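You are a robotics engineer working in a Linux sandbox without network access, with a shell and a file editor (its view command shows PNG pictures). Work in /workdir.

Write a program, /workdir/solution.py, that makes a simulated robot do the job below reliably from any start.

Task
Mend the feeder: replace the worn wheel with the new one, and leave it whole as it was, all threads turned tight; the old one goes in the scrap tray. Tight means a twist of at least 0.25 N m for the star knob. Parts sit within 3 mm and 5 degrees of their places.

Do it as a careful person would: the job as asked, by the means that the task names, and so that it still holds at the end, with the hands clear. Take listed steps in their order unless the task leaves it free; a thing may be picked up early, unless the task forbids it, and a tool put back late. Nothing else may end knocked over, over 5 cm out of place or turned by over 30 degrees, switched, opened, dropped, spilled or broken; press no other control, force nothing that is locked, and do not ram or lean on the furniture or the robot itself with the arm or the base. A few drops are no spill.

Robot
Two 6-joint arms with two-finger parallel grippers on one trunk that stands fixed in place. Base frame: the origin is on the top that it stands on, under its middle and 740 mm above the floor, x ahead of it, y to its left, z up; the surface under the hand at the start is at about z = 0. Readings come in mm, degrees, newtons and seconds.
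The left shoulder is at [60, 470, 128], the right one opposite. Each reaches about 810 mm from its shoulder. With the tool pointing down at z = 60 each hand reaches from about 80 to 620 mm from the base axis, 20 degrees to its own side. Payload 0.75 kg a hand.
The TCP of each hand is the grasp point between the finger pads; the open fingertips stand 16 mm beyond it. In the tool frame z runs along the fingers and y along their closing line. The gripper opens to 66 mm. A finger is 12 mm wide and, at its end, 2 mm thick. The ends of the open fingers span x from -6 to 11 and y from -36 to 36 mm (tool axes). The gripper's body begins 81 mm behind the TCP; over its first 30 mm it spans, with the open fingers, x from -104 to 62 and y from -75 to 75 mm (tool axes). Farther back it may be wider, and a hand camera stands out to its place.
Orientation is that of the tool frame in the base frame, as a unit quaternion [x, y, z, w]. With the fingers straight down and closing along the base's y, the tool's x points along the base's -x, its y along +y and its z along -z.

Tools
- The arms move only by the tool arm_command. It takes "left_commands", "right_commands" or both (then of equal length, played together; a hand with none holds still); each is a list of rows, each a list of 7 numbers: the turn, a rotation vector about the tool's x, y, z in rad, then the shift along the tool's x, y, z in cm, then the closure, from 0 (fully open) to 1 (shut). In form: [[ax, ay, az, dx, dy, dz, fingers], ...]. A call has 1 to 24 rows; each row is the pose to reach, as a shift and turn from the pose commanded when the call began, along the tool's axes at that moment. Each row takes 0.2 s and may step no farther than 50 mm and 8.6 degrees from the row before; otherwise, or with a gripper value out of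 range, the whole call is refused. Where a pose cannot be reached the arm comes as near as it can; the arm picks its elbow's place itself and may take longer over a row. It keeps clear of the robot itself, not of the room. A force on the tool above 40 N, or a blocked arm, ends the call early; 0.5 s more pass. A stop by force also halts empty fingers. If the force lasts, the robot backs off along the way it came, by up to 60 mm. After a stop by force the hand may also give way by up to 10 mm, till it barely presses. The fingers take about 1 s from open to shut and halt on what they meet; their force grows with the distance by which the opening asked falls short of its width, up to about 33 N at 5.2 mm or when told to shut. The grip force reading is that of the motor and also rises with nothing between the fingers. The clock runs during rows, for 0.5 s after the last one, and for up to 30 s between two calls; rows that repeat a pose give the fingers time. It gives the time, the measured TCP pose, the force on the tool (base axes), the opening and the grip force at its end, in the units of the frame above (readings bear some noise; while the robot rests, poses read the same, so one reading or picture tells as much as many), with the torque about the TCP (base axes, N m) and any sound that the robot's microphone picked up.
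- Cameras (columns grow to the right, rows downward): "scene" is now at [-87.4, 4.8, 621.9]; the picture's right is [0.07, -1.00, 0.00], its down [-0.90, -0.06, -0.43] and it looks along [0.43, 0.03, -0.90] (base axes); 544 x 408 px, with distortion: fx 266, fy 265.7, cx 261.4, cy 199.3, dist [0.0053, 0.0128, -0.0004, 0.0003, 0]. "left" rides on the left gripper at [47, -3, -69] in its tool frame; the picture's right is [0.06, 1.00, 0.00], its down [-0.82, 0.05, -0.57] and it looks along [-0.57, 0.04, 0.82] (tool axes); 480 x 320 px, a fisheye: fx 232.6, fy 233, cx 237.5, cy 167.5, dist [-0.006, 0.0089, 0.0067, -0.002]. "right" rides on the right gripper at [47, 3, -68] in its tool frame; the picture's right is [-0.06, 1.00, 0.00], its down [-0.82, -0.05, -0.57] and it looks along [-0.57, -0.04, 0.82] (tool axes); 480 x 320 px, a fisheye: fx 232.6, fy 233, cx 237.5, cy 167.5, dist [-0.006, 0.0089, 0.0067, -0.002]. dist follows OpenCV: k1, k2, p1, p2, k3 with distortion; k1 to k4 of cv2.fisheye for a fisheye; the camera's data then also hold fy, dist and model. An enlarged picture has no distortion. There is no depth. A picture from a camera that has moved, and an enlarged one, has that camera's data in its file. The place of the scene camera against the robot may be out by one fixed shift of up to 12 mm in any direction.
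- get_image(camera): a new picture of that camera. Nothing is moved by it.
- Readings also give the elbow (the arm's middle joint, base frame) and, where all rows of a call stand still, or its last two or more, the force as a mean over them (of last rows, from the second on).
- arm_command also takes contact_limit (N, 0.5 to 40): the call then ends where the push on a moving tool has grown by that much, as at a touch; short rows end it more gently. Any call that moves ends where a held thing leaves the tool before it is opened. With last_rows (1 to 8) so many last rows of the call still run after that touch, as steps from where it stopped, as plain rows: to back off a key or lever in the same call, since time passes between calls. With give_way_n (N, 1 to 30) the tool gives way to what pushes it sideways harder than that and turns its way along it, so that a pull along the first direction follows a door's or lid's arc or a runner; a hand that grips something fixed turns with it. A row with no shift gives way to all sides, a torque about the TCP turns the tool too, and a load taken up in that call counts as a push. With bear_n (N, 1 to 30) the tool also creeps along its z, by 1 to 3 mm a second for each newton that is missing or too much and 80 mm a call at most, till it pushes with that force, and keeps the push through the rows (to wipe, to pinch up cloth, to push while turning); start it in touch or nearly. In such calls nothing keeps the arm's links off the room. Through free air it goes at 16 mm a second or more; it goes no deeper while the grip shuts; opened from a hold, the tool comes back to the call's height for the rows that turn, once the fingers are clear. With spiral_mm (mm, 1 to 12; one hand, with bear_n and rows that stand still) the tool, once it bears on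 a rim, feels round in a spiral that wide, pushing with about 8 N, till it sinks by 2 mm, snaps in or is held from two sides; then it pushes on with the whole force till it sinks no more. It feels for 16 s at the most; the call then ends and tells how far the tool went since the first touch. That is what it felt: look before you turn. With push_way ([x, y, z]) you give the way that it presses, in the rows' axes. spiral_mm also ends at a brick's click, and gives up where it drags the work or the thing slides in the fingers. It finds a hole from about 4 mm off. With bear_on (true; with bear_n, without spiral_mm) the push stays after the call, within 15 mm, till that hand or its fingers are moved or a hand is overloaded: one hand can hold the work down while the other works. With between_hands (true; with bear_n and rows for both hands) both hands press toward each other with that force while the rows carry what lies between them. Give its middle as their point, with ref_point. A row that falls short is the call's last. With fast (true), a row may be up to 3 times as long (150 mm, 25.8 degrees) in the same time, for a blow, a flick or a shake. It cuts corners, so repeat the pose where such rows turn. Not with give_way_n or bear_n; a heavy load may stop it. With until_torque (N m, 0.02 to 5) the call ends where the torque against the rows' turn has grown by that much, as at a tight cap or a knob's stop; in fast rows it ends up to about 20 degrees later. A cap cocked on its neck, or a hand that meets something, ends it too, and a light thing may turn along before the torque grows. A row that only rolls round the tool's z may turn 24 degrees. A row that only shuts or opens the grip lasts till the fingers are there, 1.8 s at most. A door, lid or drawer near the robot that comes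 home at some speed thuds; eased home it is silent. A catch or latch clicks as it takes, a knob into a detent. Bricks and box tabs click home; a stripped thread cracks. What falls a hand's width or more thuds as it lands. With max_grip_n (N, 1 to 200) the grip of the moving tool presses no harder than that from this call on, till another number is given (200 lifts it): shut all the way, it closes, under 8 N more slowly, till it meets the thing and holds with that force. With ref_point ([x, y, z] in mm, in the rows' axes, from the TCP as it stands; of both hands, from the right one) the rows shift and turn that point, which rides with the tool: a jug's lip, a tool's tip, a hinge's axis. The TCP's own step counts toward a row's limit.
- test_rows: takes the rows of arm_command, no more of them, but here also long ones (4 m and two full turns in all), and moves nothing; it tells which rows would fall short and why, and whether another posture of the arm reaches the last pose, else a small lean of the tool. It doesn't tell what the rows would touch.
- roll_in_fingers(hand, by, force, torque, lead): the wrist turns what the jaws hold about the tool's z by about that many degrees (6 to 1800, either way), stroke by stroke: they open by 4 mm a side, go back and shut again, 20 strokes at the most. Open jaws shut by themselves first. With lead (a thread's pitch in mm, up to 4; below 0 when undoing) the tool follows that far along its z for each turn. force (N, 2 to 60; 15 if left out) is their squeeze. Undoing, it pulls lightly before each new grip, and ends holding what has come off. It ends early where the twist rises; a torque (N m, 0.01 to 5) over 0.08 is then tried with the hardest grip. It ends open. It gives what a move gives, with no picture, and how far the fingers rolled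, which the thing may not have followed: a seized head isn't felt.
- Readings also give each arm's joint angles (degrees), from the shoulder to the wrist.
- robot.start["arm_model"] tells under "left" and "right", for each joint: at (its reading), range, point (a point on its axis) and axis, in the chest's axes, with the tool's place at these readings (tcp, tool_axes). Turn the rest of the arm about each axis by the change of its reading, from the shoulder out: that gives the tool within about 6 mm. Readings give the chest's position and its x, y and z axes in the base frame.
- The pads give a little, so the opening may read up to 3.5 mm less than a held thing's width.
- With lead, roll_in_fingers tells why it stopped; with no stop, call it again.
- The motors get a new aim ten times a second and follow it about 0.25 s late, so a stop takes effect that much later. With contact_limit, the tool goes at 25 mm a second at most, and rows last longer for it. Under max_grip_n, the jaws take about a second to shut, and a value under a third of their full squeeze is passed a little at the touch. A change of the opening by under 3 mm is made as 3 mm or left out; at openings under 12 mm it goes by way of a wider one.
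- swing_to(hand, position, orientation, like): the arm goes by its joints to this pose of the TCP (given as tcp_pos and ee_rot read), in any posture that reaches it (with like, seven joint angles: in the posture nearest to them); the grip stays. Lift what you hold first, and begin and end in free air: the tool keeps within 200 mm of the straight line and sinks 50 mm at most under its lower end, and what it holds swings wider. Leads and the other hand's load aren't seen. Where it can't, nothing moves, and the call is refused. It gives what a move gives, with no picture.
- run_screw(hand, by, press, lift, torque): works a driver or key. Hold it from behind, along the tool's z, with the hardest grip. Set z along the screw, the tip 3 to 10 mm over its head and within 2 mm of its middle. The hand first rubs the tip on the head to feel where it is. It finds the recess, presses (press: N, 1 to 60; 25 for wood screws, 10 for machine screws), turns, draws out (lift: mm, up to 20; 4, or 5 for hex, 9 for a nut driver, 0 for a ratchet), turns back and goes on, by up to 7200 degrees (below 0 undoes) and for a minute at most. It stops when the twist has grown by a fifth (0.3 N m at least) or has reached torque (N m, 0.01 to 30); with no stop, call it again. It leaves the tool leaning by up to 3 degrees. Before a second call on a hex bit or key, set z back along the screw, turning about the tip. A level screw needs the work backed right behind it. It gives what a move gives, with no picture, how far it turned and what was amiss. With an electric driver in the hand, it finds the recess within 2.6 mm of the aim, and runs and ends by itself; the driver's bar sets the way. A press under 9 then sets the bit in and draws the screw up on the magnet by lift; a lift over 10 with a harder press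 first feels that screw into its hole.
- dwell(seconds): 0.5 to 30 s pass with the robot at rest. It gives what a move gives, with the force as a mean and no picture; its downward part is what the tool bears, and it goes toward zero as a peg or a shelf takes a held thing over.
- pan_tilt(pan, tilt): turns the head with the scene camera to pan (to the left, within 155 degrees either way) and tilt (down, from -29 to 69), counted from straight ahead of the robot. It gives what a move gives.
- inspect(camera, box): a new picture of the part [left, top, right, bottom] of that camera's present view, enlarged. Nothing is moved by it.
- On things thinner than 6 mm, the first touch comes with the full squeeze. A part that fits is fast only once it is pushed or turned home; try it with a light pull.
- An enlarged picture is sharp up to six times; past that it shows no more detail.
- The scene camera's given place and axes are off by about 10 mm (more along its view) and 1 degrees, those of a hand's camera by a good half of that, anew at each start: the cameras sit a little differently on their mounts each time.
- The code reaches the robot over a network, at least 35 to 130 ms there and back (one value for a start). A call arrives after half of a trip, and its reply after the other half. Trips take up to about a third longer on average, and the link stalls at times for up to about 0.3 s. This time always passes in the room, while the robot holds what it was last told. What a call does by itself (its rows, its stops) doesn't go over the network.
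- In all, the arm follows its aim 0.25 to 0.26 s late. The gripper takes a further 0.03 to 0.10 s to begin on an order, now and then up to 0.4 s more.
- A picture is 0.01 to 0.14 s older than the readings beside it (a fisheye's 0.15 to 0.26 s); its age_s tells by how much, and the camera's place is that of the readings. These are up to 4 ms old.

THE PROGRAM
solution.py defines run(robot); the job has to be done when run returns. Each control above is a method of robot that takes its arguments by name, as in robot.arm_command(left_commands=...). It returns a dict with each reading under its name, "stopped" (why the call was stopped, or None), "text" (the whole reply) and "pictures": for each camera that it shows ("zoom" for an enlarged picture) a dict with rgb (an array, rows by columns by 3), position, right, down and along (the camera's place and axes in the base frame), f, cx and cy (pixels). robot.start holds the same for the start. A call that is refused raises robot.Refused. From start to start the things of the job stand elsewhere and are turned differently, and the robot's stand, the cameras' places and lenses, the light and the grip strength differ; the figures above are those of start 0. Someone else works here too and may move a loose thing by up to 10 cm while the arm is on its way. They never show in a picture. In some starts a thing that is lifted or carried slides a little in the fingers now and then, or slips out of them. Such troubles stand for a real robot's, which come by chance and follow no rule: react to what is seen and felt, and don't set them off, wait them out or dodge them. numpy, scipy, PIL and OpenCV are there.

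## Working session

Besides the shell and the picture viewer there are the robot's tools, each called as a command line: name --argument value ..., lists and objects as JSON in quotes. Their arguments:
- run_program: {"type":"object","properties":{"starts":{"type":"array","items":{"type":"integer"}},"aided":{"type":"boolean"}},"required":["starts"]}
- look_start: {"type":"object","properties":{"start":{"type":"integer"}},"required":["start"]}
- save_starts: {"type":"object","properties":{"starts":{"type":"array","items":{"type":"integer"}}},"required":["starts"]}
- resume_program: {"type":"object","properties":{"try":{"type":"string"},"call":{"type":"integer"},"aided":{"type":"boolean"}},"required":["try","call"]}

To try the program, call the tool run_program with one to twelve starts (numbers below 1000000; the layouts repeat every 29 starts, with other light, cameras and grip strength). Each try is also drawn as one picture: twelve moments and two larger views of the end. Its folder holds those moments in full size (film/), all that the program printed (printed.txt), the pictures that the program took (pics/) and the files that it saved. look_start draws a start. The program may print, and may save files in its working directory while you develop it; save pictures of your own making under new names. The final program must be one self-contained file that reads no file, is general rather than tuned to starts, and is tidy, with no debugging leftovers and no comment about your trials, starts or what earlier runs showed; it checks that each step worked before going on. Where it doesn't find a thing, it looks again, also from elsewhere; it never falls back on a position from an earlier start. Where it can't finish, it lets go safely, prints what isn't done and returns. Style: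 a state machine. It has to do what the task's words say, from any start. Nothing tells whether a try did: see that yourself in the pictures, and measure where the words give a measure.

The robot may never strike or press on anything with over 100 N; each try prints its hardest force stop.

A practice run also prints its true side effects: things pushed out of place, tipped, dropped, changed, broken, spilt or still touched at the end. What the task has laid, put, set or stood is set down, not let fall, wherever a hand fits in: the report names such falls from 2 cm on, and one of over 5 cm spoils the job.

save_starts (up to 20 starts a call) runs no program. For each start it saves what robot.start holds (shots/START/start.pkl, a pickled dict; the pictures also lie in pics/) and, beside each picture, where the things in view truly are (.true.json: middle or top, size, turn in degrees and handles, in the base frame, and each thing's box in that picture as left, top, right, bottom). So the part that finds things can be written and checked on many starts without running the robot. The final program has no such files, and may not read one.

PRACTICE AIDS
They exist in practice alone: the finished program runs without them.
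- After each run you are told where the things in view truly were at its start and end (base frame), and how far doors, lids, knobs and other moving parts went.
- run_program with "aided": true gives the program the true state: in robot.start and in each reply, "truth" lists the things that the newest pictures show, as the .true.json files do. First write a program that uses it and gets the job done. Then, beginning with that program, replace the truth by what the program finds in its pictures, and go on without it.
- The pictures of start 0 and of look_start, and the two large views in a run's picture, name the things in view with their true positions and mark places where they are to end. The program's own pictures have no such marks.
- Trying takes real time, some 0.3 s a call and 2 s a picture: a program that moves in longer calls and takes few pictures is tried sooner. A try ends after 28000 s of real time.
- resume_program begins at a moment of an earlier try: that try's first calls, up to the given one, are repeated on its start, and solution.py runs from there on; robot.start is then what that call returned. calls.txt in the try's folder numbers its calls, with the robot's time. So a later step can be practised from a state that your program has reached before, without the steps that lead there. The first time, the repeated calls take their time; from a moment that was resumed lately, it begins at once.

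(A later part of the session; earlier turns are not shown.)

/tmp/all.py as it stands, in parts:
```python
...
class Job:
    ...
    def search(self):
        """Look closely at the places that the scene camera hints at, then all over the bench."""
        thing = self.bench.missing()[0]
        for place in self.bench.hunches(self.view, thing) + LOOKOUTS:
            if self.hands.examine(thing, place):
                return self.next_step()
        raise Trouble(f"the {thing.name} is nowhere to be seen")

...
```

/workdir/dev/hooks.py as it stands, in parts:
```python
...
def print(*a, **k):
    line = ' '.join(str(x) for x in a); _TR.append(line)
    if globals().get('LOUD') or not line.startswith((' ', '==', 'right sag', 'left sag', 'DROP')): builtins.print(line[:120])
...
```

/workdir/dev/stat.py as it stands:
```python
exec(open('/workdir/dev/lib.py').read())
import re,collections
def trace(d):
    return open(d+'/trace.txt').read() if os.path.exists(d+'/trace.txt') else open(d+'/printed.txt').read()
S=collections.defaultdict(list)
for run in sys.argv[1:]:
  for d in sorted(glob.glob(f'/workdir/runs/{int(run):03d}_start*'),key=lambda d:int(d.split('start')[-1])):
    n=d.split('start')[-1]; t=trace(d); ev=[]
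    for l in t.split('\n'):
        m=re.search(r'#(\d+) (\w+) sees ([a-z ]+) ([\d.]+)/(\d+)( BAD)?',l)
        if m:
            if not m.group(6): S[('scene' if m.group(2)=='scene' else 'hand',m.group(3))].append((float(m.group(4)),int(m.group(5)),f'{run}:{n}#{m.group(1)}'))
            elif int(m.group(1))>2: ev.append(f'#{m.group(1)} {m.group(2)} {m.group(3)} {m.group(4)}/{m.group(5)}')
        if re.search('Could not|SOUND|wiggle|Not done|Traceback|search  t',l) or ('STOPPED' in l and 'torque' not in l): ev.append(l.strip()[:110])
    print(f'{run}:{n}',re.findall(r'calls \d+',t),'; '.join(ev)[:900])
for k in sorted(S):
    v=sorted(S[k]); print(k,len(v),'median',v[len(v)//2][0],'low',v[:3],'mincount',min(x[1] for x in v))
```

run_program --starts '[49,60,61,62,63,64,65,66,67,68,69,70]'

```text
start 49: the program ran to its end; ended at 813 s after 717 calls; force stops 0; side effects: none; picture: runs/035_start49/film.png
truly, at the start (base frame, mm): strap feeder middle [158.0, -161.0, 42.0], turned -176.0 degrees; new wheel middle [276.0, -356.0, 12.0], turned -38.0 degrees; bridge plate middle [160.0, -161.0, 73.0], turned -176.0 degrees; star knob middle [90.0, -166.0, 77.0], turned -176.0 degrees; worn wheel middle [186.0, -159.0, 46.0], turned -176.0 degrees; scrap tray top [264.0, 155.0, 4.0], turned -71.0 degrees; tape roll middle [600.0, 455.0, 24.0], turned 0.0 degrees; scrap tray middle [264.0, 155.0, 20.0], turned -71.0 degrees; leaflet middle [515.0, -132.0, 133.0], turned -84.0 degrees
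truly, at the end (base frame, mm): strap feeder middle [158.0, -161.0, 42.0], turned -176.0 degrees; new wheel middle [186.0, -159.0, 46.0], turned -86.0 degrees; bridge plate middle [160.0, -161.0, 73.0], turned -176.0 degrees; star knob middle [90.0, -167.0, 77.0], turned -64.0 degrees; worn wheel middle [263.0, 153.0, 16.0], turned -161.0 degrees; scrap tray top [264.0, 155.0, 4.0], turned -71.0 degrees; supplies carton middle [590.0, -575.0, 65.0], turned -86.0 degrees; scrap tray middle [264.0, 155.0, 20.0], turned -71.0 degrees; tape roll middle [600.0, 455.0, 24.0], turned 0.0 degrees
The star knob is tight, with 0.46 N m.
The feeder is mended.
calls 717 real 1002s cpu 56s

start 60: the program ran to its end; ended at 852 s after 757 calls; force stops 0; side effects: none; picture: runs/035_start60/film.png
truly, at the start (base frame, mm): strap feeder middle [229.0, -100.0, 42.0], turned -94.0 degrees; new wheel middle [188.0, -271.0, 12.0], turned -33.0 degrees; bridge plate middle [230.0, -98.0, 73.0], turned -94.0 degrees; star knob middle [224.0, -168.0, 77.0], turned -94.0 degrees; worn wheel middle [232.0, -72.0, 46.0], turned -94.0 degrees; scrap tray top [213.0, 149.0, 4.0], turned -88.0 degrees; tape roll middle [550.0, 455.0, 24.0], turned 0.0 degrees; supplies carton middle [540.0, -575.0, 65.0], turned -86.0 degrees; leaflet middle [437.0, -110.0, 133.0], turned -92.0 degrees
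truly, at the end (base frame, mm): strap feeder middle [229.0, -100.0, 42.0], turned -94.0 degrees; new wheel middle [232.0, -72.0, 46.0], turned -94.0 degrees; bridge plate middle [229.0, -97.0, 73.0], turned -94.0 degrees; star knob middle [224.0, -168.0, 77.0], turned -133.0 degrees; worn wheel middle [210.0, 149.0, 16.0], turned -59.0 degrees; scrap tray top [213.0, 149.0, 4.0], turned -88.0 degrees; supplies carton middle [540.0, -575.0, 65.0], turned -86.0 degrees; tape roll middle [550.0, 455.0, 24.0], turned 0.0 degrees; scrap tray middle [213.0, 149.0, 20.0], turned -88.0 degrees; leaflet middle [437.0, -110.0, 133.0], turned -92.0 degrees
Could not put the star knob back: the star knob is not where it was.
The star knob is tight, with 0.48 N m.
The feeder is mended.
calls 757 real 1077s cpu 67s

start 61: the program ran to its end; ended at 801 s after 692 calls; force stops 0; side effects: none; picture: runs/035_start61/film.png
truly, at the start (base frame, mm): strap feeder middle [180.0, -68.0, 42.0], turned -68.0 degrees; new wheel middle [137.0, -321.0, 12.0], turned 84.0 degrees; bridge plate middle [180.0, -66.0, 73.0], turned -68.0 degrees; star knob middle [206.0, -131.0, 77.0], turned -68.0 degrees; worn wheel middle [170.0, -42.0, 46.0], turned -68.0 degrees; scrap tray top [181.0, 214.0, 4.0], turned -118.0 degrees; tape roll middle [550.0, 455.0, 24.0], turned 0.0 degrees; supplies carton middle [540.0, -575.0, 65.0], turned -86.0 degrees; leaflet middle [499.0, -109.0, 133.0], turned -81.0 degrees; scrap tray middle [181.0, 214.0, 20.0], turned -118.0 degrees
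truly, at the end (base frame, mm): strap feeder middle [180.0, -68.0, 42.0], turned -68.0 degrees; new wheel middle [171.0, -42.0, 46.0], turned 112.0 degrees; bridge plate middle [180.0, -66.0, 73.0], turned -68.0 degrees; star knob middle [206.0, -131.0, 77.0], turned 109.0 degrees; worn wheel middle [180.0, 213.0, 16.0], turned -42.0 degrees; scrap tray top [181.0, 214.0, 4.0], turned -118.0 degrees; scrap tray middle [181.0, 214.0, 20.0], turned -118.0 degrees; supplies carton middle [540.0, -575.0, 65.0], turned -86.0 degrees; tape roll middle [550.0, 455.0, 24.0], turned 0.0 degrees
The star knob is tight, with 0.51 N m.
The feeder is mended.
calls 692 real 1022s cpu 52s

start 62: the program ran to its end; ended at 832 s after 724 calls; force stops 0; side effects: none; picture: runs/035_start62/film.png
truly, at the start (base frame, mm): strap feeder middle [194.0, 83.0, 42.0], turned -118.0 degrees; new wheel middle [260.0, -137.0, 12.0], turned -46.0 degrees; bridge plate middle [195.0, 85.0, 73.0], turned -118.0 degrees; star knob middle [163.0, 23.0, 77.0], turned -118.0 degrees; worn wheel middle [207.0, 108.0, 46.0], turned -118.0 degrees; scrap tray top [236.0, 354.0, 4.0], turned -117.0 degrees; scrap tray middle [236.0, 354.0, 20.0], turned -117.0 degrees; leaflet middle [531.0, 154.0, 133.0], turned -81.0 degrees
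truly, at the end (base frame, mm): strap feeder middle [194.0, 83.0, 42.0], turned -118.0 degrees; new wheel middle [208.0, 108.0, 46.0], turned -27.0 degrees; bridge plate middle [195.0, 85.0, 73.0], turned -118.0 degrees; star knob middle [163.0, 23.0, 77.0], turned -88.0 degrees; worn wheel middle [237.0, 353.0, 16.0], turned 138.0 degrees; scrap tray top [236.0, 354.0, 4.0], turned -117.0 degrees; scrap tray middle [236.0, 354.0, 20.0], turned -117.0 degrees; supplies carton middle [590.0, -425.0, 65.0], turned -86.0 degrees; tape roll middle [600.0, 605.0, 24.0], turned 0.0 degrees
The star knob is tight, with 0.56 N m.
The feeder is mended.
calls 724 real 1028s cpu 53s

start 63: the program ran to its end; ended at 800 s after 706 calls; force stops 0; side effects: none; picture: runs/035_start63/film.png
truly, at the start (base frame, mm): strap feeder middle [203.0, -139.0, 42.0], turned -96.0 degrees; new wheel middle [412.0, -341.0, 12.0], turned -161.0 degrees; bridge plate middle [203.0, -137.0, 73.0], turned -96.0 degrees; star knob middle [196.0, -207.0, 77.0], turned -96.0 degrees; worn wheel middle [206.0, -111.0, 46.0], turned -96.0 degrees; scrap tray top [290.0, 99.0, 4.0], turned -87.0 degrees; tape roll middle [600.0, 455.0, 24.0], turned 0.0 degrees; leaflet middle [521.0, -49.0, 133.0], turned -96.0 degrees
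truly, at the end (base frame, mm): strap feeder middle [203.0, -139.0, 42.0], turned -96.0 degrees; new wheel middle [206.0, -111.0, 46.0], turned -6.0 degrees; bridge plate middle [204.0, -136.0, 73.0], turned -96.0 degrees; star knob middle [196.0, -207.0, 77.0], turned 6.0 degrees; worn wheel middle [291.0, 100.0, 16.0], turned -162.0 degrees; scrap tray top [290.0, 99.0, 4.0], turned -87.0 degrees; supplies carton middle [590.0, -575.0, 65.0], turned -86.0 degrees; tape roll middle [600.0, 455.0, 24.0], turned 0.0 degrees; scrap tray middle [290.0, 99.0, 20.0], turned -87.0 degrees
The star knob is tight, with 0.49 N m.
The feeder is mended.
calls 706 real 979s cpu 52s

start 64: the program ran to its end; ended at 852 s after 720 calls; force stops 0; side effects: none; picture: runs/035_start64/film.png
truly, at the start (base frame, mm): strap feeder middle [157.0, -19.0, 42.0], turned -106.0 degrees; new wheel middle [376.0, -182.0, 12.0], turned -146.0 degrees; bridge plate middle [157.0, -17.0, 73.0], turned -106.0 degrees; star knob middle [138.0, -84.0, 77.0], turned -106.0 degrees; worn wheel middle [164.0, 8.0, 46.0], turned -106.0 degrees; scrap tray top [215.0, 290.0, 4.0], turned -88.0 degrees; leaflet middle [533.0, 92.0, 133.0], turned -84.0 degrees; scrap tray middle [215.0, 290.0, 20.0], turned -88.0 degrees; supplies carton middle [590.0, -475.0, 65.0], turned -86.0 degrees
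truly, at the end (base frame, mm): strap feeder middle [157.0, -19.0, 42.0], turned -106.0 degrees; new wheel middle [164.0, 8.0, 46.0], turned 164.0 degrees; bridge plate middle [157.0, -17.0, 73.0], turned -107.0 degrees; star knob middle [138.0, -84.0, 77.0], turned 70.0 degrees; worn wheel middle [214.0, 290.0, 16.0], turned -58.0 degrees; scrap tray top [215.0, 290.0, 4.0], turned -88.0 degrees; scrap tray middle [215.0, 290.0, 20.0], turned -88.0 degrees; supplies carton middle [590.0, -475.0, 65.0], turned -86.0 degrees; tape roll middle [600.0, 555.0, 24.0], turned 0.0 degrees
Could not put the bridge plate back: the bridge plate is not where it was.
The star knob is tight, with 0.49 N m.
The feeder is mended.
calls 720 real 1069s cpu 70s

start 65: the program ran to its end; ended at 800 s after 702 calls; force stops 0; side effects: none; picture: runs/035_start65/film.png
truly, at the start (base frame, mm): strap feeder middle [263.0, -103.0, 42.0], turned -107.0 degrees; new wheel middle [123.0, -124.0, 12.0], turned 118.0 degrees; bridge plate middle [264.0, -101.0, 73.0], turned -107.0 degrees; star knob middle [244.0, -168.0, 77.0], turned -107.0 degrees; worn wheel middle [271.0, -76.0, 46.0], turned -107.0 degrees; scrap tray top [136.0, 130.0, 4.0], turned -92.0 degrees; leaflet middle [478.0, -50.0, 133.0], turned -94.0 degrees; scrap tray middle [136.0, 130.0, 20.0], turned -92.0 degrees; supplies carton middle [540.0, -575.0, 65.0], turned -86.0 degrees
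truly, at the end (base frame, mm): strap feeder middle [263.0, -103.0, 42.0], turned -107.0 degrees; new wheel middle [272.0, -77.0, 46.0], turned 163.0 degrees; bridge plate middle [264.0, -101.0, 73.0], turned -107.0 degrees; star knob middle [244.0, -168.0, 77.0], turned -5.0 degrees; worn wheel middle [136.0, 111.0, 16.0], turned -62.0 degrees; scrap tray top [137.0, 131.0, 4.0], turned -92.0 degrees; supplies carton middle [540.0, -575.0, 65.0], turned -86.0 degrees; tape roll middle [550.0, 455.0, 24.0], turned 0.0 degrees; scrap tray middle [137.0, 131.0, 20.0], turned -92.0 degrees
The star knob is tight, with 0.50 N m.
The feeder is mended.
calls 702 real 1011s cpu 48s

start 66: the program ran to its end; ended at 1087 s after 872 calls; force stops 0; side effects: none; picture: runs/035_start66/film.png
truly, at the start (base frame, mm): strap feeder middle [329.0, -7.0, 42.0], turned -114.0 degrees; new wheel middle [314.0, -200.0, 12.0], turned 25.0 degrees; bridge plate middle [330.0, -5.0, 73.0], turned -114.0 degrees; star knob middle [302.0, -70.0, 77.0], turned -114.0 degrees; worn wheel middle [341.0, 18.0, 46.0], turned -114.0 degrees; scrap tray top [351.0, 217.0, 4.0], turned -97.0 degrees; scrap tray middle [351.0, 217.0, 20.0], turned -97.0 degrees; leaflet middle [557.0, 66.0, 133.0], turned -87.0 degrees
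truly, at the end (base frame, mm): strap feeder middle [329.0, -7.0, 42.0], turned -114.0 degrees; new wheel middle [341.0, 19.0, 46.0], turned 67.0 degrees; bridge plate middle [330.0, -5.0, 73.0], turned -114.0 degrees; star knob middle [302.0, -70.0, 77.0], turned 75.0 degrees; worn wheel middle [351.0, 216.0, 16.0], turned 143.0 degrees; scrap tray top [351.0, 217.0, 4.0], turned -97.0 degrees; scrap tray middle [351.0, 217.0, 20.0], turned -97.0 degrees; supplies carton middle [590.0, -525.0, 65.0], turned -86.0 degrees; tape roll middle [600.0, 505.0, 24.0], turned 0.0 degrees
Could not fit the new wheel: the new wheel is not where it was.
Could not put the bridge plate back: stopped in row 4 (right hand): the held thing left the tool; the commanded pose is 
Could not pick up a fallen part: stopped in row 14 (right hand): the held thing left the tool; the commanded pose is now
The star knob is tight, with 0.46 N m.
The feeder is mended.
calls 872 real 1334s cpu 98s

start 67: the program ran to its end; ended at 816 s after 712 calls; force stops 0; side effects: none; picture: runs/035_start67/film.png
truly, at the start (base frame, mm): strap feeder middle [193.0, 51.0, 42.0], turned -122.0 degrees; new wheel middle [225.0, -154.0, 12.0], turned -57.0 degrees; bridge plate middle [194.0, 53.0, 73.0], turned -122.0 degrees; star knob middle [158.0, -7.0, 77.0], turned -122.0 degrees; worn wheel middle [208.0, 75.0, 46.0], turned -122.0 degrees; scrap tray top [273.0, 308.0, 4.0], turned -89.0 degrees; leaflet middle [491.0, -34.0, 133.0], turned -93.0 degrees; scrap tray middle [273.0, 308.0, 20.0], turned -89.0 degrees
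truly, at the end (base frame, mm): strap feeder middle [193.0, 51.0, 42.0], turned -122.0 degrees; new wheel middle [208.0, 75.0, 46.0], turned -32.0 degrees; bridge plate middle [194.0, 53.0, 73.0], turned -122.0 degrees; star knob middle [157.0, -7.0, 77.0], turned 128.0 degrees; worn wheel middle [273.0, 308.0, 16.0], turned 151.0 degrees; scrap tray top [273.0, 307.0, 4.0], turned -89.0 degrees; scrap tray middle [273.0, 307.0, 20.0], turned -89.0 degrees; supplies carton middle [590.0, -475.0, 65.0], turned -86.0 degrees; tape roll middle [600.0, 555.0, 24.0], turned 0.0 degrees
The star knob is tight, with 0.50 N m.
The feeder is mended.
calls 712 real 1028s cpu 49s

start 68: the program ran to its end; ended at 852 s after 730 calls; force stops 0; side effects: none; picture: runs/035_start68/film.png
truly, at the start (base frame, mm): strap feeder middle [183.0, -31.0, 42.0], turned -40.0 degrees; new wheel middle [283.0, -201.0, 12.0], turned 3.0 degrees; bridge plate middle [181.0, -29.0, 73.0], turned -40.0 degrees; star knob middle [235.0, -75.0, 77.0], turned -40.0 degrees; worn wheel middle [162.0, -12.0, 46.0], turned -40.0 degrees; scrap tray top [260.0, 235.0, 4.0], turned -86.0 degrees; scrap tray middle [260.0, 235.0, 20.0], turned -86.0 degrees; leaflet middle [505.0, -128.0, 133.0], turned -101.0 degrees
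truly, at the end (base frame, mm): strap feeder middle [183.0, -31.0, 42.0], turned -40.0 degrees; new wheel middle [161.0, -13.0, 46.0], turned 140.0 degrees; bridge plate middle [181.0, -29.0, 73.0], turned -40.0 degrees; star knob middle [235.0, -75.0, 77.0], turned 69.0 degrees; worn wheel middle [260.0, 235.0, 16.0], turned -11.0 degrees; scrap tray top [260.0, 235.0, 4.0], turned -86.0 degrees; scrap tray middle [260.0, 235.0, 20.0], turned -86.0 degrees; supplies carton middle [590.0, -525.0, 65.0], turned -86.0 degrees; tape roll middle [600.0, 505.0, 24.0], turned 0.0 degrees
The star knob is tight, with 0.55 N m.
The feeder is mended.
calls 730 real 1029s cpu 57s

start 69: the program ran to its end; ended at 776 s after 705 calls; force stops 0; side effects: none; picture: runs/035_start69/film.png
truly, at the start (base frame, mm): strap feeder middle [329.0, 21.0, 42.0], turned -62.0 degrees; new wheel middle [150.0, 40.0, 12.0], turned -136.0 degrees; bridge plate middle [328.0, 23.0, 73.0], turned -62.0 degrees; star knob middle [361.0, -39.0, 77.0], turned -62.0 degrees; worn wheel middle [315.0, 46.0, 46.0], turned -62.0 degrees; scrap tray top [242.0, 309.0, 4.0], turned -94.0 degrees; scrap tray middle [242.0, 309.0, 20.0], turned -94.0 degrees; leaflet middle [563.0, -75.0, 133.0], turned -90.0 degrees
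truly, at the end (base frame, mm): strap feeder middle [329.0, 21.0, 42.0], turned -62.0 degrees; new wheel middle [315.0, 46.0, 46.0], turned -152.0 degrees; bridge plate middle [328.0, 22.0, 73.0], turned -62.0 degrees; star knob middle [361.0, -39.0, 77.0], turned -26.0 degrees; worn wheel middle [242.0, 308.0, 16.0], turned -64.0 degrees; scrap tray top [242.0, 309.0, 4.0], turned -94.0 degrees; scrap tray middle [242.0, 309.0, 20.0], turned -94.0 degrees; supplies carton middle [590.0, -475.0, 65.0], turned -86.0 degrees; tape roll middle [600.0, 555.0, 24.0], turned 0.0 degrees
The star knob is tight, with 0.47 N m.
The feeder is mended.
calls 705 real 955s cpu 54s

start 70: the program ran to its end; ended at 812 s after 704 calls; force stops 0; side effects: none; picture: runs/035_start70/film.png
truly, at the start (base frame, mm): strap feeder middle [141.0, -49.0, 42.0], turned -91.0 degrees; new wheel middle [279.0, -1.0, 12.0], turned -61.0 degrees; bridge plate middle [141.0, -47.0, 73.0], turned -91.0 degrees; star knob middle [139.0, -117.0, 77.0], turned -91.0 degrees; worn wheel middle [141.0, -21.0, 46.0], turned -91.0 degrees; scrap tray top [222.0, 254.0, 4.0], turned -69.0 degrees; leaflet middle [449.0, -53.0, 133.0], turned -95.0 degrees; scrap tray middle [222.0, 254.0, 20.0], turned -69.0 degrees
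truly, at the end (base frame, mm): strap feeder middle [141.0, -49.0, 42.0], turned -91.0 degrees; new wheel middle [141.0, -21.0, 46.0], turned -1.0 degrees; bridge plate middle [140.0, -46.0, 73.0], turned -91.0 degrees; star knob middle [139.0, -117.0, 77.0], turned 152.0 degrees; worn wheel middle [222.0, 255.0, 16.0], turned -39.0 degrees; scrap tray top [222.0, 254.0, 4.0], turned -69.0 degrees; scrap tray middle [222.0, 254.0, 20.0], turned -69.0 degrees; supplies carton middle [540.0, -475.0, 65.0], turned -86.0 degrees; tape roll middle [550.0, 555.0, 24.0], turned 0.0 degrees
The star knob is tight, with 0.46 N m.
The feeder is mended.
calls 704 real 1023s cpu 57s
```

```bash
cd /workdir; rm -rf old/src_035; cp -r src old/src_035; python3 dev/stat.py 35 2>&1 | cut -c1-220 | tail -40; grep -h -E "(left|right) sees scrap tray" runs/035_*/trace.txt | cut -c1-150
```

```text
35:49 ['calls 717'] 
35:60 ['calls 757'] #102 right star knob 0.00/0; #103 right star knob 0.00/0; Could not put the star knob back: the star knob is not where it was.
35:61 ['calls 692'] 
35:62 ['calls 724'] 
35:63 ['calls 706'] 
35:64 ['calls 720'] #87 right bridge plate 0.00/0; #88 right bridge plate 0.00/0; #89 right bridge plate 0.00/0; Could not put the bridge plate back: the bridge plate is not where it was.
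35:65 ['calls 702'] 
35:66 ['calls 872'] #48 scene feeder 0.17/37; #76 right new wheel 0.00/0; #77 right new wheel 0.97/39; Could not fit the new wheel: the new wheel is not where it was.; [454] STOPPED stopped in row 4 (right hand): the hel
35:67 ['calls 712'] 
35:68 ['calls 730'] #87 right bridge plate 0.09/15; [514] wiggle 0.6 [230.02 -55.25  94.54  12.2 ] F [2.3 6.2 3.1]
35:69 ['calls 705'] 
35:70 ['calls 704'] 
('hand', 'bridge plate') 121 median 0.99 low [(0.81, 84, '35:64#100'), (0.82, 96, '35:70#92'), (0.84, 87, '35:69#89')] mincount 70
('hand', 'feeder') 228 median 0.94 low [(0.81, 224, '35:69#60'), (0.82, 133, '35:64#119'), (0.82, 228, '35:60#63')] mincount 107
('hand', 'new wheel') 74 median 0.99 low [(0.86, 126, '35:60#78'), (0.92, 134, '35:67#77'), (0.93, 136, '35:63#81')] mincount 126
('hand', 'scrap tray') 12 median 0.99 low [(0.98, 122, '35:67#64'), (0.98, 124, '35:62#63'), (0.99, 123, '35:70#65')] mincount 117
('hand', 'star knob') 885 median 0.84 low [(0.59, 79, '35:49#10'), (0.65, 95, '35:60#12'), (0.66, 88, '35:49#13')] mincount 79
('hand', 'worn wheel') 46 median 0.97 low [(0.81, 115, '35:60#66'), (0.85, 112, '35:65#63'), (0.86, 128, '35:65#64')] mincount 112
('scene', 'bridge plate') 41 median 1.0 low [(0.98, 220, '35:60#72'), (0.98, 221, '35:60#86'), (0.99, 221, '35:70#72')] mincount 220
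('scene', 'feeder') 93 median 0.93 low [(0.84, 219, '35:66#46'), (0.84, 222, '35:66#47'), (0.84, 255, '35:66#102')] mincount 202
('scene', 'new wheel') 49 median 1.0 low [(0.97, 155, '35:61#4'), (0.97, 156, '35:61#69'), (0.98, 157, '35:60#4')] mincount 155
('scene', 'scrap tray') 90 median 0.95 low [(0.85, 174, '35:49#3'), (0.86, 175, '35:49#46'), (0.86, 176, '35:49#148')] mincount 174
('scene', 'star knob') 78 median 0.96 low [(0.89, 126, '35:66#1'), (0.89, 132, '35:60#50'), (0.9, 125, '35:68#1')] mincount 125
('scene', 'worn wheel') 54 median 0.93 low [(0.89, 129, '35:69#144'), (0.89, 129, '35:69#82'), (0.89, 129, '35:69#96')] mincount 129
    [341] #68 left sees scrap tray 0.99/132 off [27.59 -8.45 -0.23 -0.4   0.05  0.68] sd [0.13 0.11 0.27 0.17 0.4  0.1 ] exp 18.7 0.4s
    [345] #65 left sees scrap tray 0.99/124 off [ 2.9   0.47 -1.25 -0.09  0.3   0.26] sd [0.16 0.12 0.2  0.34 0.28 0.07] exp 9.6 0.3s
    [313] #64 left sees scrap tray 0.99/124 off [ 5.34  1.89 -0.85  0.02 -0.02 -0.37] sd [0.09 0.12 0.21 0.28 0.2  0.07] exp 10.6 0.3s
    [332] #63 left sees scrap tray 0.98/124 off [ 7.3   3.35  0.04  0.63 -1.04 -0.61] sd [0.15 0.35 0.37 0.61 0.67 0.14] exp 9.9 0.1s
    [346] #68 left sees scrap tray 1.00/117 off [10.07 10.61 -2.17  0.11 -0.3   0.07] sd [0.09 0.15 0.3  0.24 0.32 0.11] exp 18.5 0.4s
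    [324] #63 left sees scrap tray 0.99/131 off [ 3.7   3.58 -1.81  0.18  0.19  0.39] sd [0.12 0.12 0.18 0.34 0.21 0.07] exp 10.3 0.3s
    [317] #62 right sees scrap tray 1.00/119 off [ 4.34  3.84 -1.56  0.39 -0.1   0.67] sd [0.12 0.16 0.24 0.22 0.59 0.08] exp 9.1 0.3s
    [336] #66 left sees scrap tray 0.99/127 off [ 1.26  0.64 -1.39 -0.   -0.35  0.14] sd [0.12 0.18 0.24 0.39 0.25 0.11] exp 9.2 0.1s
    [342] #64 left sees scrap tray 0.98/122 off [ 2.73  2.53 -1.74 -0.06 -0.31 -0.46] sd [0.12 0.13 0.2  0.3  0.22 0.08] exp 9.9 0.1s
    [333] #63 left sees scrap tray 0.99/140 off [-2.14  2.16 -2.3  -0.26  0.17 -0.31] sd [0.11 0.11 0.22 0.23 0.26 0.07] exp 10.3 0.1s
    [334] #62 left sees scrap tray 0.99/124 off [ 3.15  3.68 -1.85 -0.01  0.09  0.09] sd [0.12 0.12 0.19 0.27 0.22 0.07] exp 10.4 0.3s
    [330] #65 left sees scrap tray 0.99/123 off [2.42 2.23 0.03 0.17 0.05 0.48] sd [0.13 0.1  0.2  0.23 0.25 0.07] exp 10.4 0.3s
```

View /workdir/runs/035_start66/film.png

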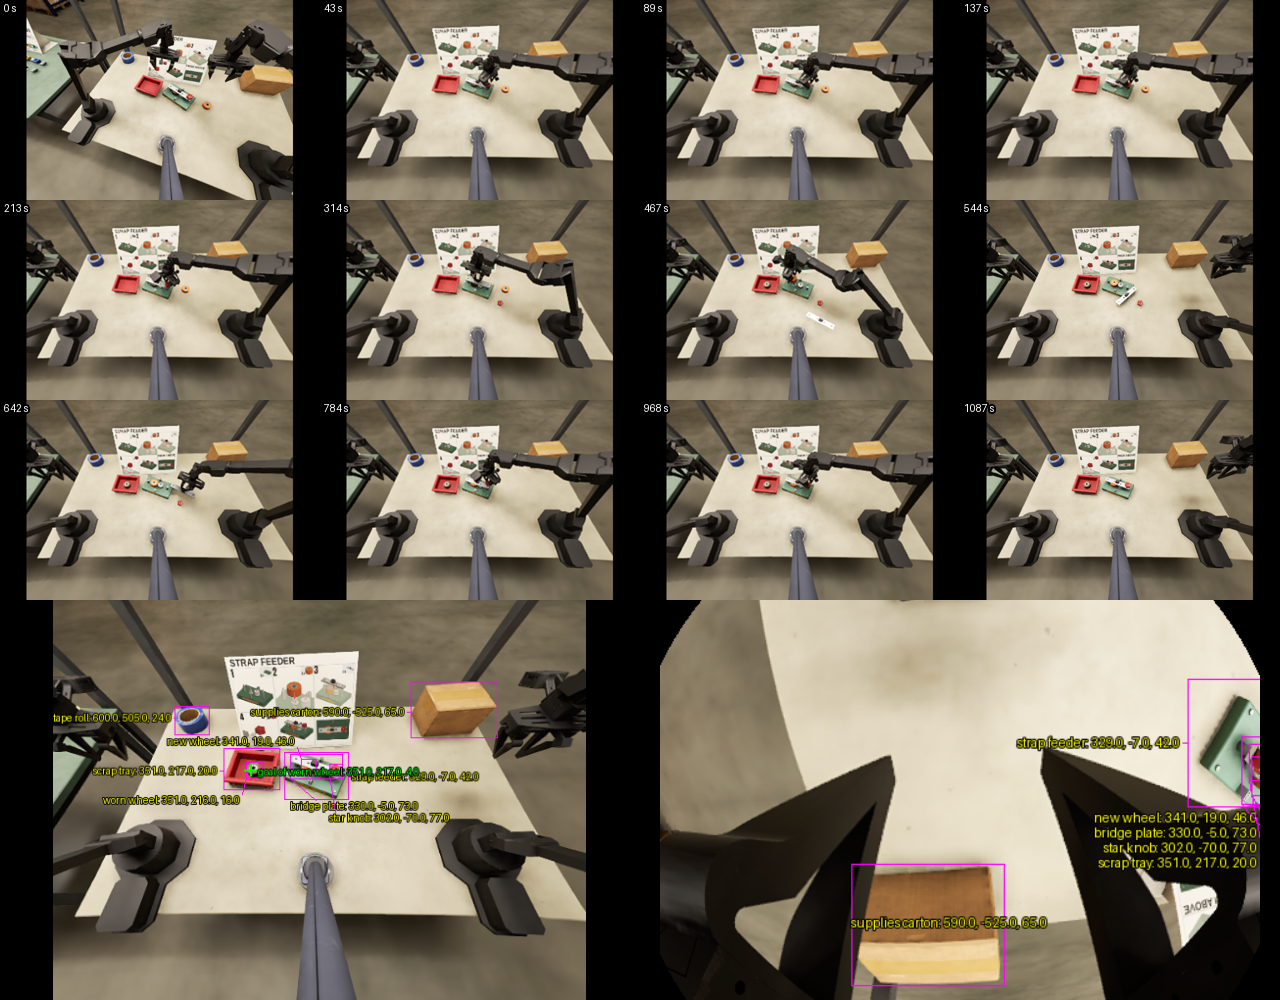

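```bash
cd /workdir; ls; ls runs | head -12; ls runs/001*/pics | head -30; ls notes* 2>/dev/null
```

```text
__pycache__
dev
mk.sh
mont.py
old
pics
runs
shots
solution.py
src
start0
003_start2
004_start0
005_start7
006_start0
006_start21
006_start24
006_start5
007_start0
007_start24
008_start0
009_start0
010_start0ls: cannot access 'runs/001*/pics': No such file or directory
```

```bash
cd /workdir; grep -v -E "^    \[|settle|knob_height| roll " runs/035_start66/trace.txt | sed -n '/fit_plate/,/start_knob/p' | cut -c1-190 | head -70
```

```text
== [429] fit_plate  t=613s
   [432] travel right [  84.7  -155.89   98.5   -29.71] miss [-0.98  0.05  1.03 -0.12  0.01  0.15] lean 0 q [  3.  63. -67.] J7 -65 stretch 368 gap 34.9
   [434] travel right [  82.73 -153.46   62.5   -29.81] miss [-1.29 -1.28  0.01 -0.22 -0.12 -0.28] lean 0 q [  4.  57. -67.] J7 -65 stretch 357 gap 34.9
   [442] slide right left 0.7 push 8 [-1.05 -0.47 -0.72 -0.1  -0.06  0.03] F [-0.5  2.   3.7] drag [6.9 6.8 8. ] [2.9 3.7 3.7]
   [451] slide right left 0.3 push 16 [ 0.09  0.39  0.28  0.23  0.02 -0.  ] F [-0.6 -0.4 -7.8] drag [8.  7.7 0.3] [2.9 3.7 3.7]
   [452] see_load [  1.76   4.51 -37.91  -0.04   0.84  -0.  ] 90.0 gap 24.3
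   [454] STOPPED stopped in row 4 (right hand): the held thing left the tool; the commanded pose is now the measured one
Could not put the bridge plate back: stopped in row 4 (right hand): the held thing left the tool; the commanded pose is now the measured one.
== [454] recover  t=644s
== [457] survey  t=646s
   [459] regain_aim right [-0.03 -1.6  -0.66  0.15 -0.09  0.1 ] [ 0.   -1.14 -0.52  0.    0.    0.  ]
   [460] travel right [ 240.1 -479.2  230.   180. ] miss [ 1.83 -0.46  0.02  0.1  -0.41 -0.12] lean 0 q [ 4. 94.  1.] J7 -3 stretch 357 gap 12.1
   [464] find feeder True [ 326.21  -25.02   -0.   -113.81] tilt 0
   [465] find scrap tray True [346.07 196.98   0.    83.45] tilt 0
   [466] find worn wheel True [348.1  197.91   4.   143.06] tilt 0
   [467] find bridge plate True [248.75 -81.92  30.89 -46.64] tilt 0
   [468] find star knob True [ 202.03 -168.43    0.    -99.84] tilt 0
== [468] rescue  t=676s
   [472] travel right [244.04 -80.57 129.92  43.37] miss [ 0.44  1.86 -0.15  0.12  0.01  0.26] lean 0 q [   4.   78. -159.] J7 -159 stretch 488 gap 34.9
   [474] travel right [243.38 -79.89  92.36  43.32] miss [-1.82 -0.26 -2.06 -0.39  0.23  0.1 ] lean 1 q [   3.   70. -159.] J7 -158 stretch 474 gap 34.9
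   [483] slide right left -0.2 push 8 [-0.37 -0.39  0.16  0.02  0.13  0.04] F [0.6 0.8 3.4] drag [8.  7.7 0.3] [3.9 4.  2.8]
   [495] slide right left 0.4 push 16 [-0.12  0.66  0.38  0.09 -0.01  0.17] F [ 2.5  2.7 -6.2] drag [6.3 7.3 6.2] [3.9 4.  2.8]
   [496] see_load [  2.37  -4.43 -27.73  -0.16  -0.18   0.  ] -89.9 gap 24.3
   [496] spot_for bridge plate [ 296. -248.    0. -160.] None tilt 0 lean 0
   [497] STOPPED stopped in row 14 (right hand): the held thing left the tool; the commanded pose is now the measured one
Could not pick up a fallen part: stopped in row 14 (right hand): the held thing left the tool; the commanded pose is now the measured one.
== [497] recover  t=715s
== [500] survey  t=718s
   [502] regain_aim right [ 0.02 -1.27 -0.74  0.08 -0.06  0.06] [ 0.   -0.89 -0.52  0.    0.    0.  ]
   [504] travel right [ 240.1 -479.2  230.   180. ] miss [ 1.15  0.24  0.1   0.22 -0.19 -0.24] lean 0 q [ 3. 94.  0.] J7 -3 stretch 356 gap 12.1
   [506] find feeder True [ 326.21  -25.02   -0.   -113.81] tilt 0
   [507] find scrap tray True [346.09 196.91   0.    83.45] tilt 0
   [508] find worn wheel True [348.11 197.83   4.   143.05] tilt 0
   [509] find bridge plate True [ 275.93 -186.82   16.59 -114.77] tilt 11
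   [510] find star knob True [ 202.09 -168.36    0.    -99.8 ] tilt 0
== [510] rescue  t=731s
   [512] travel right [ 273.   -201.99  114.53  155.31] miss [ 0.89  1.64  1.48  0.23 -0.17 -0.26] lean 11 q [ 8. 56. 71.] J7 72 stretch 366 gap 34.9
   [514] travel right [ 274.43 -195.42   79.39  155.14] miss [-1.41 -0.65 -1.34 -0.41  0.16 -0.13] lean 12 q [ 8. 48. 72.] J7 72 stretch 356 gap 34.9
   [524] slide right left -0.4 push 8 [ 0.96  1.86  0.43  0.57 -0.14 -0.35] F [ 0.5 -1.   2.8] drag [6.3 7.3 6.2] [2.3 3.9 4.5]
   [537] slide right left 0.2 push 16 [ 0.56  0.15  0.24 -0.18 -0.14  0.36] F [ 1.2 -0.5 -6.8] drag [6.6 7.6 6.8] [2.3 3.9 4.5]
   [538] see_load [  1.82   4.62 -28.28   0.18   0.35   0.  ] 90.1 gap 24.3
   [538] spot_for bridge plate [ 360. -280.    0. -120.] None tilt 0 lean 0
   [539] travel right [ 364.   -277.08   62.29  149.9 ] miss [ 1.93  1.52 -0.59  0.2  -0.22 -0.1 ] lean 0 q [ 4. 60. 62.] J7 62 stretch 395 gap 24.3
   [540] see_load [  1.8    4.61 -28.37   0.22   0.22   0.  ] 90.1 gap 24.3
   [555] slide right left 26.2 push 5 [ -0.73  -0.64 -26.21  -0.19   0.2    0.24] F [-3.5 -2.9  8.8] drag [6.6 7.6 6.8] [3.1 2.8 2.6]
== [559] survey  t=783s
   [560] travel right [ 240.1 -479.2  230.   180. ] miss [ 2.06 -0.35  1.04  0.15 -0.36  0.08] lean 0 q [ 4. 93.  0.] J7 -3 stretch 354 gap 35.3
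   [562] find feeder True [ 326.21  -25.02   -0.   -113.81] tilt 0
   [563] find scrap tray True [346.08 196.92   0.    83.45] tilt 0
   [564] find worn wheel True [348.13 197.86   4.   143.12] tilt 0
   [565] find bridge plate True [ 362.41 -278.74    0.   -120.15] tilt 0
   [566] find star knob True [ 201.98 -168.36    0.    -99.8 ] tilt 0
== [566] fit_plate  t=792s
   [568] travel right [ 367.26 -276.35   98.5   149.85] miss [ 0.06  1.51 -0.11 -0.18 -0.16 -0.43] lean 0 q [ 4. 66. 62.] J7 61 stretch 412 gap 35.3
   [570] travel right [ 365.43 -277.27   62.5   149.8 ] miss [-2.77 -0.02 -2.19 -0.26  0.23 -0.18] lean 0 q [ 4. 60. 62.] J7 62 stretch 399 gap 35.3
   [579] slide right left -0.0 push 8 [-0.1   1.02  0.05  0.28  0.11 -0.04] F [ 4.  -0.4  2.1] drag [6.6 7.6 6.8] [4.6 3.9 2.6]
   [585] slide right left 0.6 push 16 [ 0.44  0.38  0.59  0.03 -0.07  0.09] F [-1.2 -0.3 -7.1] drag [6.9 6.4 7.2] [4.6 3.9 2.6]
   [586] see_load [  3.5    4.51 -27.72   0.     0.99   0.  ] 89.9 gap 24.3
   [587] travel right [359.14 -34.54 126.75 156.32] miss [ 3.03  2.25  2.05  0.27 -0.22 -0.  ] lean 1 q [ 5. 91. 79.] J7 79 stretch 575 gap 24.3
   [589] see_load [  3.61   4.55 -27.86  -0.01   0.49  -0.  ] 89.9 gap 24.3
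   [592] see_load [  3.57   4.64 -27.8   -0.06   0.72  -0.  ] 89.9 gap 24.3
   [605] slide right left 8.4 push 9 [-0.11 -0.14 -8.41  0.16  0.22  0.21] F [ 5.9  8.2 12. ] drag [6.9 6.4 7.2] [3.  2.7 4. ]
   [606] wiggle 0.6 [331.38 -21.52  89.97 156.41] F [3.3 4.  8.1]
   [608] slide right left 8.4 push 9 [ 0.24 -1.01 -8.4  -0.46 -0.01  0.08] F [ 3.6  5.3 12.1] drag [6.9 6.4 7.2] [3.  2.7 4. ]
   [609] wiggle 1.0 [332.41 -21.99  88.8  156.65] F [1.5 0.6 9.8]
   [611] slide right left 7.1 push 9 [-0.43 -0.66 -7.12 -0.35 -0.04  0.21] F [ 2.3  1.9 13.1] drag [6.9 6.4 7.2] [3.  2.7 4. ]
   [612] wiggle 1.5 [331.75 -21.64  86.55 155.97] F [-1.2 -1.9  9.5]
   [613] slide right left 5.0 push 9 [-0.19 -0.8  -4.96 -0.18  0.28  0.3 ] F [-1.9 -3.3 12.8] drag [6.9 6.4 7.2] [3.  2.7 4. ]
== [618] survey  t=868s
   [620] travel right [ 240.1 -479.2  230.   180. ] miss [ 1.38 -1.3  -1.    0.31  0.25  0.19] lean 0 q [ 3. 94.  2.] J7 -2 stretch 355 gap 35.3
```

```bash
cd /workdir; python3 - <<'E'
import glob,re
for f in sorted(glob.glob('runs/0*/trace.txt')):
    n=int(f.split('/')[1][:3])
    if n in range(24,34): continue
    L=open(f).read().split('\n')
    last=None;state=None;seen=None
    for l in L:
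        if l.startswith('=='): state=l
        if ' sees ' in l and 'scene' not in l: seen=l.split(' sees ')[1][:12]
        if 'see_load' in l:
            last=l.strip()
            v=[float(x) for x in re.search(r'see_load \[(.*?)\]',l).group(1).split()]
            nom={'bridge plate':-28.3,'worn wheel 0':-21,'worn wheel 1':-21,'new wheel 0.':-21,'new wheel 1.':-21}.get(seen,-21)
            if abs(v[2]-nom)>3.5 or abs(v[0])>7: print('   slid',f[5:16],seen,state[3:22],last[:90])
        if 'STOPPED' in l and 'left the tool' in l or 'has left the fingers' in l: print('DROP',f[5:16],state[3:22],l.strip()[:32],'|',last[:80])
E
```

```text
DROP 019_start16 [302] scrap_wheel   [334] STOPPED stopped in row 1 ( | [281] see_load [  2.97   4.52 -27.06  -0.08   0.15  -0.  ] 90.1 gap 24.3
   slid 019_start16 new wheel 1. [403] fit_wheel  t= [422] see_load [  1.72   0.07 -30.3    0.36  -0.53   0.  ] -177.3 gap 51.0
   slid 019_start16 new wheel 0. [403] fit_wheel  t= [425] see_load [  1.77   0.06 -30.21   0.36  -0.64   0.  ] -177.3 gap 51.0
   slid 019_start16 new wheel 0. [403] fit_wheel  t= [428] see_load [  1.76   0.04 -30.23   0.34  -0.59   0.  ] -177.4 gap 51.0
   slid 019_start17 worn wheel 0 [308] scrap_wheel   [338] see_load [  2.86  -0.03 -17.14  -0.14   0.18   0.  ] -150.1 gap 50.7
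   slid 019_start17 worn wheel 0 [308] scrap_wheel   [342] see_load [  2.87  -0.04 -17.08  -0.12   0.22  -0.  ] -150.1 gap 50.7
DROP 019_start20 [433] fit_plate  t= [454] STOPPED stopped in row 11  | [453] see_load [  2.85  -4.4  -26.5   -0.05   1.09  -0.  ] -89.8 gap 24.3
DROP 019_start20 [540] fit_plate  t= [563] STOPPED stopped in row 1 ( | [562] see_load [  2.85   4.52 -27.07   0.2    2.21   0.  ] 90.1 gap 24.3
DROP 019_start28 [454] fit_plate  t= [475] STOPPED stopped in row 5 ( | [474] see_load [ -1.96  -4.25 -26.35  -0.03   9.86   0.  ] -89.8 gap 24.3
   slid 019_start28 bridge plate [522] fit_plate  t= [543] see_load [  8.37  -4.37 -29.28  -0.4   -8.44   0.03] -89.7 gap 24.3
   slid 019_start28 bridge plate [522] fit_plate  t= [546] see_load [  8.4   -4.38 -29.27  -0.41  -8.53   0.03] -89.7 gap 24.3
   slid 019_start28 bridge plate [522] fit_plate  t= [549] see_load [  8.4   -4.39 -29.27  -0.42  -8.46   0.03] -89.7 gap 24.3
   slid 020_start18 worn wheel 0 [277] scrap_wheel   [310] see_load [  7.73   0.   -19.84  -0.18 -12.04   0.55] 149.6 gap 50.7
   slid 020_start18 worn wheel 0 [277] scrap_wheel   [314] see_load [  7.73  -0.02 -19.84  -0.24 -12.07   0.54] 149.6 gap 50.7
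DROP 020_start20 [378] fit_wheel  t= [397] STOPPED stopped in row 7 ( | [396] see_load [  2.01  -0.04 -19.98  -0.03   0.01  -0.  ] 89.8 gap 51.1
DROP 020_start29 [435] fit_plate  t= [457] STOPPED stopped in row 6 ( | [456] see_load [  2.89   4.57 -26.91   0.21   0.15   0.  ] 90.0 gap 24.3
   slid 020_start30 new wheel 0. [357] fit_wheel  t= [378] see_load [  7.4   -0.11 -19.71  -0.03 -11.7   -0.01] -179.8 gap 51.1
DROP 020_start30 [357] fit_wheel  t= [379] STOPPED stopped in row 8 ( | [378] see_load [  7.4   -0.11 -19.71  -0.03 -11.7   -0.01] -179.8 gap 51.1
   slid 020_start30 new wheel 0. [393] fit_wheel  t= [414] see_load [  8.07  -0.14 -20.42  -0.12 -11.92   0.01] 90.0 gap 51.1
   slid 020_start30 new wheel 0. [393] fit_wheel  t= [417] see_load [  8.07  -0.14 -20.44  -0.11 -11.92   0.01] 89.9 gap 51.1
   slid 020_start30 new wheel 0. [393] fit_wheel  t= [420] see_load [  8.09  -0.14 -20.44  -0.12 -11.96   0.01] 89.9 gap 51.1
DROP 020_start33 [297] scrap_wheel   [329] STOPPED stopped in row 8 ( | [328] see_load [  3.52   0.09 -20.71  -0.     0.04   0.  ] 150.1 gap 50.7
   slid 021_start2/ bridge plate [227] lift_plate  t [256] see_load [  3.99  -4.48 -32.4    0.19   0.6    0.  ] -90.2 gap 24.1
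   slid 021_start2/ bridge plate [474] survey  t=604 [507] see_load [  7.28  -4.51 -26.08  -0.15  -9.9    0.01] -90.5 gap 24.1
   slid 022_start0/ star knob 0. [338] rescue  t=487 [364] see_load [   2.21   -0.04    2.42 -179.86    0.01   -0.62] -0.0 gap 36.7
   slid 022_start0/ star knob 0. [338] rescue  t=487 [366] see_load [   2.22   -0.08    2.28 -179.64    0.39   -0.25] -0.1 gap 36.7
   slid 022_start0/ star knob 0. [387] rescue  t=552 [415] see_load [   3.31   -0.11    4.24    5.61 -179.19   -0.15] 91.8 gap 34.3
   slid 022_start0/ star knob 0. [387] rescue  t=552 [417] see_load [   3.41   -0.09    4.29    5.47 -179.09   -0.34] 91.8 gap 34.3
   slid 022_start0/ star knob 0. [470] rescue  t=669 [499] see_load [  3.06  -0.02   2.64 170.26  58.24   0.7 ] 18.9 gap 36.3
   slid 022_start0/ star knob 0. [470] rescue  t=669 [502] see_load [  3.1    0.03   2.72 169.67  58.83   0.38] 19.1 gap 36.3
   slid 022_start0/ star knob 0. [524] rescue  t=745 [551] see_load [   2.56   -0.05    2.44 -179.8    -6.46   -1.3 ] 2.1 gap 34.3
   slid 022_start0/ star knob 0. [524] rescue  t=745 [553] see_load [   2.57   -0.05    2.32 -179.74   -6.59   -0.85] 2.1 gap 34.3
   slid 022_start1/ bridge plate [255] lift_plate  t [279] see_load [  3.47  -4.55 -24.66   0.03   0.64   0.  ] -90.2 gap 24.3
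   slid 022_start1/ bridge plate [255] lift_plate  t [281] see_load [  3.5   -4.44 -24.66  -0.01   0.53  -0.  ] -90.2 gap 24.3
   slid 022_start1/ star knob 0. [331] rescue  t=525 [361] see_load [  3.    -0.09   2.09 103.66 147.     0.61] 54.8 gap 36.3
   slid 022_start1/ star knob 0. [331] rescue  t=525 [364] see_load [  2.95  -0.09   2.07 103.79 146.73   0.51] 54.7 gap 36.3
   slid 022_start1/ star knob 0. [415] rescue  t=647 [443] see_load [   2.86   -0.12    2.03 -172.03   51.55   -1.35] 163.3 gap 34.6
   slid 022_start1/ star knob 0. [415] rescue  t=647 [445] see_load [   3.01   -0.07    2.26 -172.49   50.48   -1.19] 163.7 gap 34.6
DROP 022_start2/ [340] survey  t=497 [368] STOPPED stopped in row 5 ( | [367] see_load [  3.01  -0.02 -20.91   0.21   0.09   0.  ] -149.6 gap 50.8
   slid 022_start2/ bridge plate [430] rescue  t=832 [458] see_load [  3.57   4.55 -33.45   0.06   0.68   0.  ] 89.7 gap 24.1
   slid 022_start2/ new wheel 0. [548] survey  t=977 [577] see_load [  7.06  -0.06 -20.44   0.13 -11.54  -0.01] 90.0 gap 51.1
DROP 023_start42 [298] scrap_wheel   [328] STOPPED stopped in row 2 ( | [279] see_load [  2.63   4.55 -31.21  -0.06   0.91  -0.  ] 89.9 gap 24.2
   slid 023_start45 worn wheel 0 [300] scrap_wheel   [335] see_load [  7.8    0.07 -19.91  -0.35 -11.72   0.51] 149.5 gap 50.5
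   slid 023_start45 worn wheel 0 [300] scrap_wheel   [339] see_load [  7.78   0.02 -19.99  -0.45 -11.7    0.5 ] 149.4 gap 50.5
   slid 023_start47 worn wheel 0 [289] scrap_wheel   [326] see_load [  7.37   0.02 -20.39  -0.2  -11.88  -0.02] -179.9 gap 51.0
   slid 023_start47 worn wheel 0 [289] scrap_wheel   [330] see_load [  7.41   0.03 -20.38  -0.19 -11.96  -0.02] -179.8 gap 51.0
DROP 034_start51 [250] lift_plate  t [281] STOPPED stopped in row 10  | [280] see_load [  2.62   4.52 -27.86  -0.03   0.33  -0.  ] 89.8 gap 24.1
DROP 034_start51 [308] rescue  t=456 [328] STOPPED stopped in row 1 ( | [280] see_load [  2.62   4.52 -27.86  -0.03   0.33  -0.  ] 89.8 gap 24.1
   slid 034_start51 bridge plate [491] fit_plate  t= [515] see_load [  3.54   4.55 -32.89   0.07  -0.52  -0.  ] 89.9 gap 24.1
   slid 034_start51 bridge plate [491] fit_plate  t= [518] see_load [  3.5    4.56 -32.87   0.06  -0.35  -0.  ] 89.9 gap 24.1
DROP 034_start52 [248] lift_plate  t [271] STOPPED stopped in row 2 ( | [227] see_load [ -1.26   0.16 -20.85  -0.13   0.7   -0.  ] 43.7 gap 34.8
   slid 034_start52 bridge plate [479] fit_plate  t= [506] see_load [  2.8    4.46 -35.72  -0.35  -0.66   0.  ] 90.3 gap 24.3
   slid 034_start55 bridge plate [229] lift_plate  t [260] see_load [  3.45  -4.49 -31.94   0.16  -0.67  -0.  ] -90.3 gap 24.4
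   slid 034_start57 worn wheel 0 [327] scrap_wheel   [365] see_load [  7.1    0.16 -20.9    0.28 -11.56   0.02] -179.7 gap 51.1
   slid 034_start57 worn wheel 0 [327] scrap_wheel   [369] see_load [  7.1    0.17 -20.94   0.28 -11.6    0.02] -179.7 gap 51.1
DROP 034_start58 [404] fit_plate  t= [427] STOPPED stopped in row 8 ( | [426] see_load [  2.14   4.58 -28.05   0.03   0.52   0.  ] 89.9 gap 24.3
   slid 034_start59 bridge plate [265] lift_plate  t [292] see_load [ -2.86  -4.06 -37.26   1.04   7.31   0.07] -90.2 gap 24.2
   slid 034_start59 bridge plate [265] lift_plate  t [294] see_load [ -2.96  -4.06 -37.14   0.97   7.72   0.06] -90.1 gap 24.2
   slid 034_start59 new wheel 0. [370] fit_wheel  t= [389] see_load [  8.07  -0.11 -20.66  -0.27 -11.96   0.55] 119.3 gap 50.7
   slid 034_start59 new wheel 0. [370] fit_wheel  t= [392] see_load [  8.08  -0.12 -20.67  -0.27 -11.93   0.55] 119.4 gap 50.7
   slid 034_start59 new wheel 0. [370] fit_wheel  t= [395] see_load [  8.07  -0.12 -20.67  -0.27 -11.91   0.55] 119.4 gap 50.7
   slid 035_start60 worn wheel 0 [309] scrap_wheel   [347] see_load [  7.07   0.01 -18.35  -0.24 -11.96   0.54] 149.3 gap 50.7
   slid 035_start61 star knob 0. [443] start_knob  t [465] see_load [ -1.15   0.18 -28.8   -0.18  -2.57  -0.01] 4.9 gap 35.1
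   slid 035_start61 star knob 0. [443] start_knob  t [468] see_load [ -1.18   0.21 -28.82  -0.1   -2.45  -0.01] 4.8 gap 35.1
   slid 035_start62 new wheel 0. [355] fit_wheel  t= [374] see_load [  7.27  -0.02 -20.02   0.08 -11.87  -0.01] 89.8 gap 51.1
   slid 035_start62 new wheel 0. [355] fit_wheel  t= [377] see_load [  7.25  -0.07 -20.08  -0.01 -11.81  -0.  ] 89.8 gap 51.1
   slid 035_start62 new wheel 0. [355] fit_wheel  t= [380] see_load [  7.61  -0.07 -22.49   0.06 -11.99   0.05] 92.8 gap 51.0
   slid 035_start65 bridge plate [240] lift_plate  t [267] see_load [  3.41   4.51 -31.95   0.04  -1.5   -0.  ] 89.8 gap 24.2
   slid 035_start65 worn wheel 0 [286] scrap_wheel   [315] see_load [  7.04  -0.1  -19.99   0.09 -11.57  -0.51] 30.7 gap 50.6
   slid 035_start66 bridge plate [429] fit_plate  t= [452] see_load [  1.76   4.51 -37.91  -0.04   0.84  -0.  ] 90.0 gap 24.3
DROP 035_start66 [429] fit_plate  t= [454] STOPPED stopped in row 4 ( | [452] see_load [  1.76   4.51 -37.91  -0.04   0.84  -0.  ] 90.0 gap 24.3
DROP 035_start66 [468] rescue  t=676 [497] STOPPED stopped in row 14  | [496] see_load [  2.37  -4.43 -27.73  -0.16  -0.18   0.  ] -89.9 gap 24.3
   slid 035_start68 worn wheel 1 [301] scrap_wheel   [331] see_load [  2.94   0.03 -25.98  -0.07   0.29  -0.  ] -146.4 gap 50.5
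   slid 035_start68 worn wheel 0 [301] scrap_wheel   [335] see_load [  2.97   0.05 -25.99  -0.02   0.25  -0.  ] -146.4 gap 50.5
```

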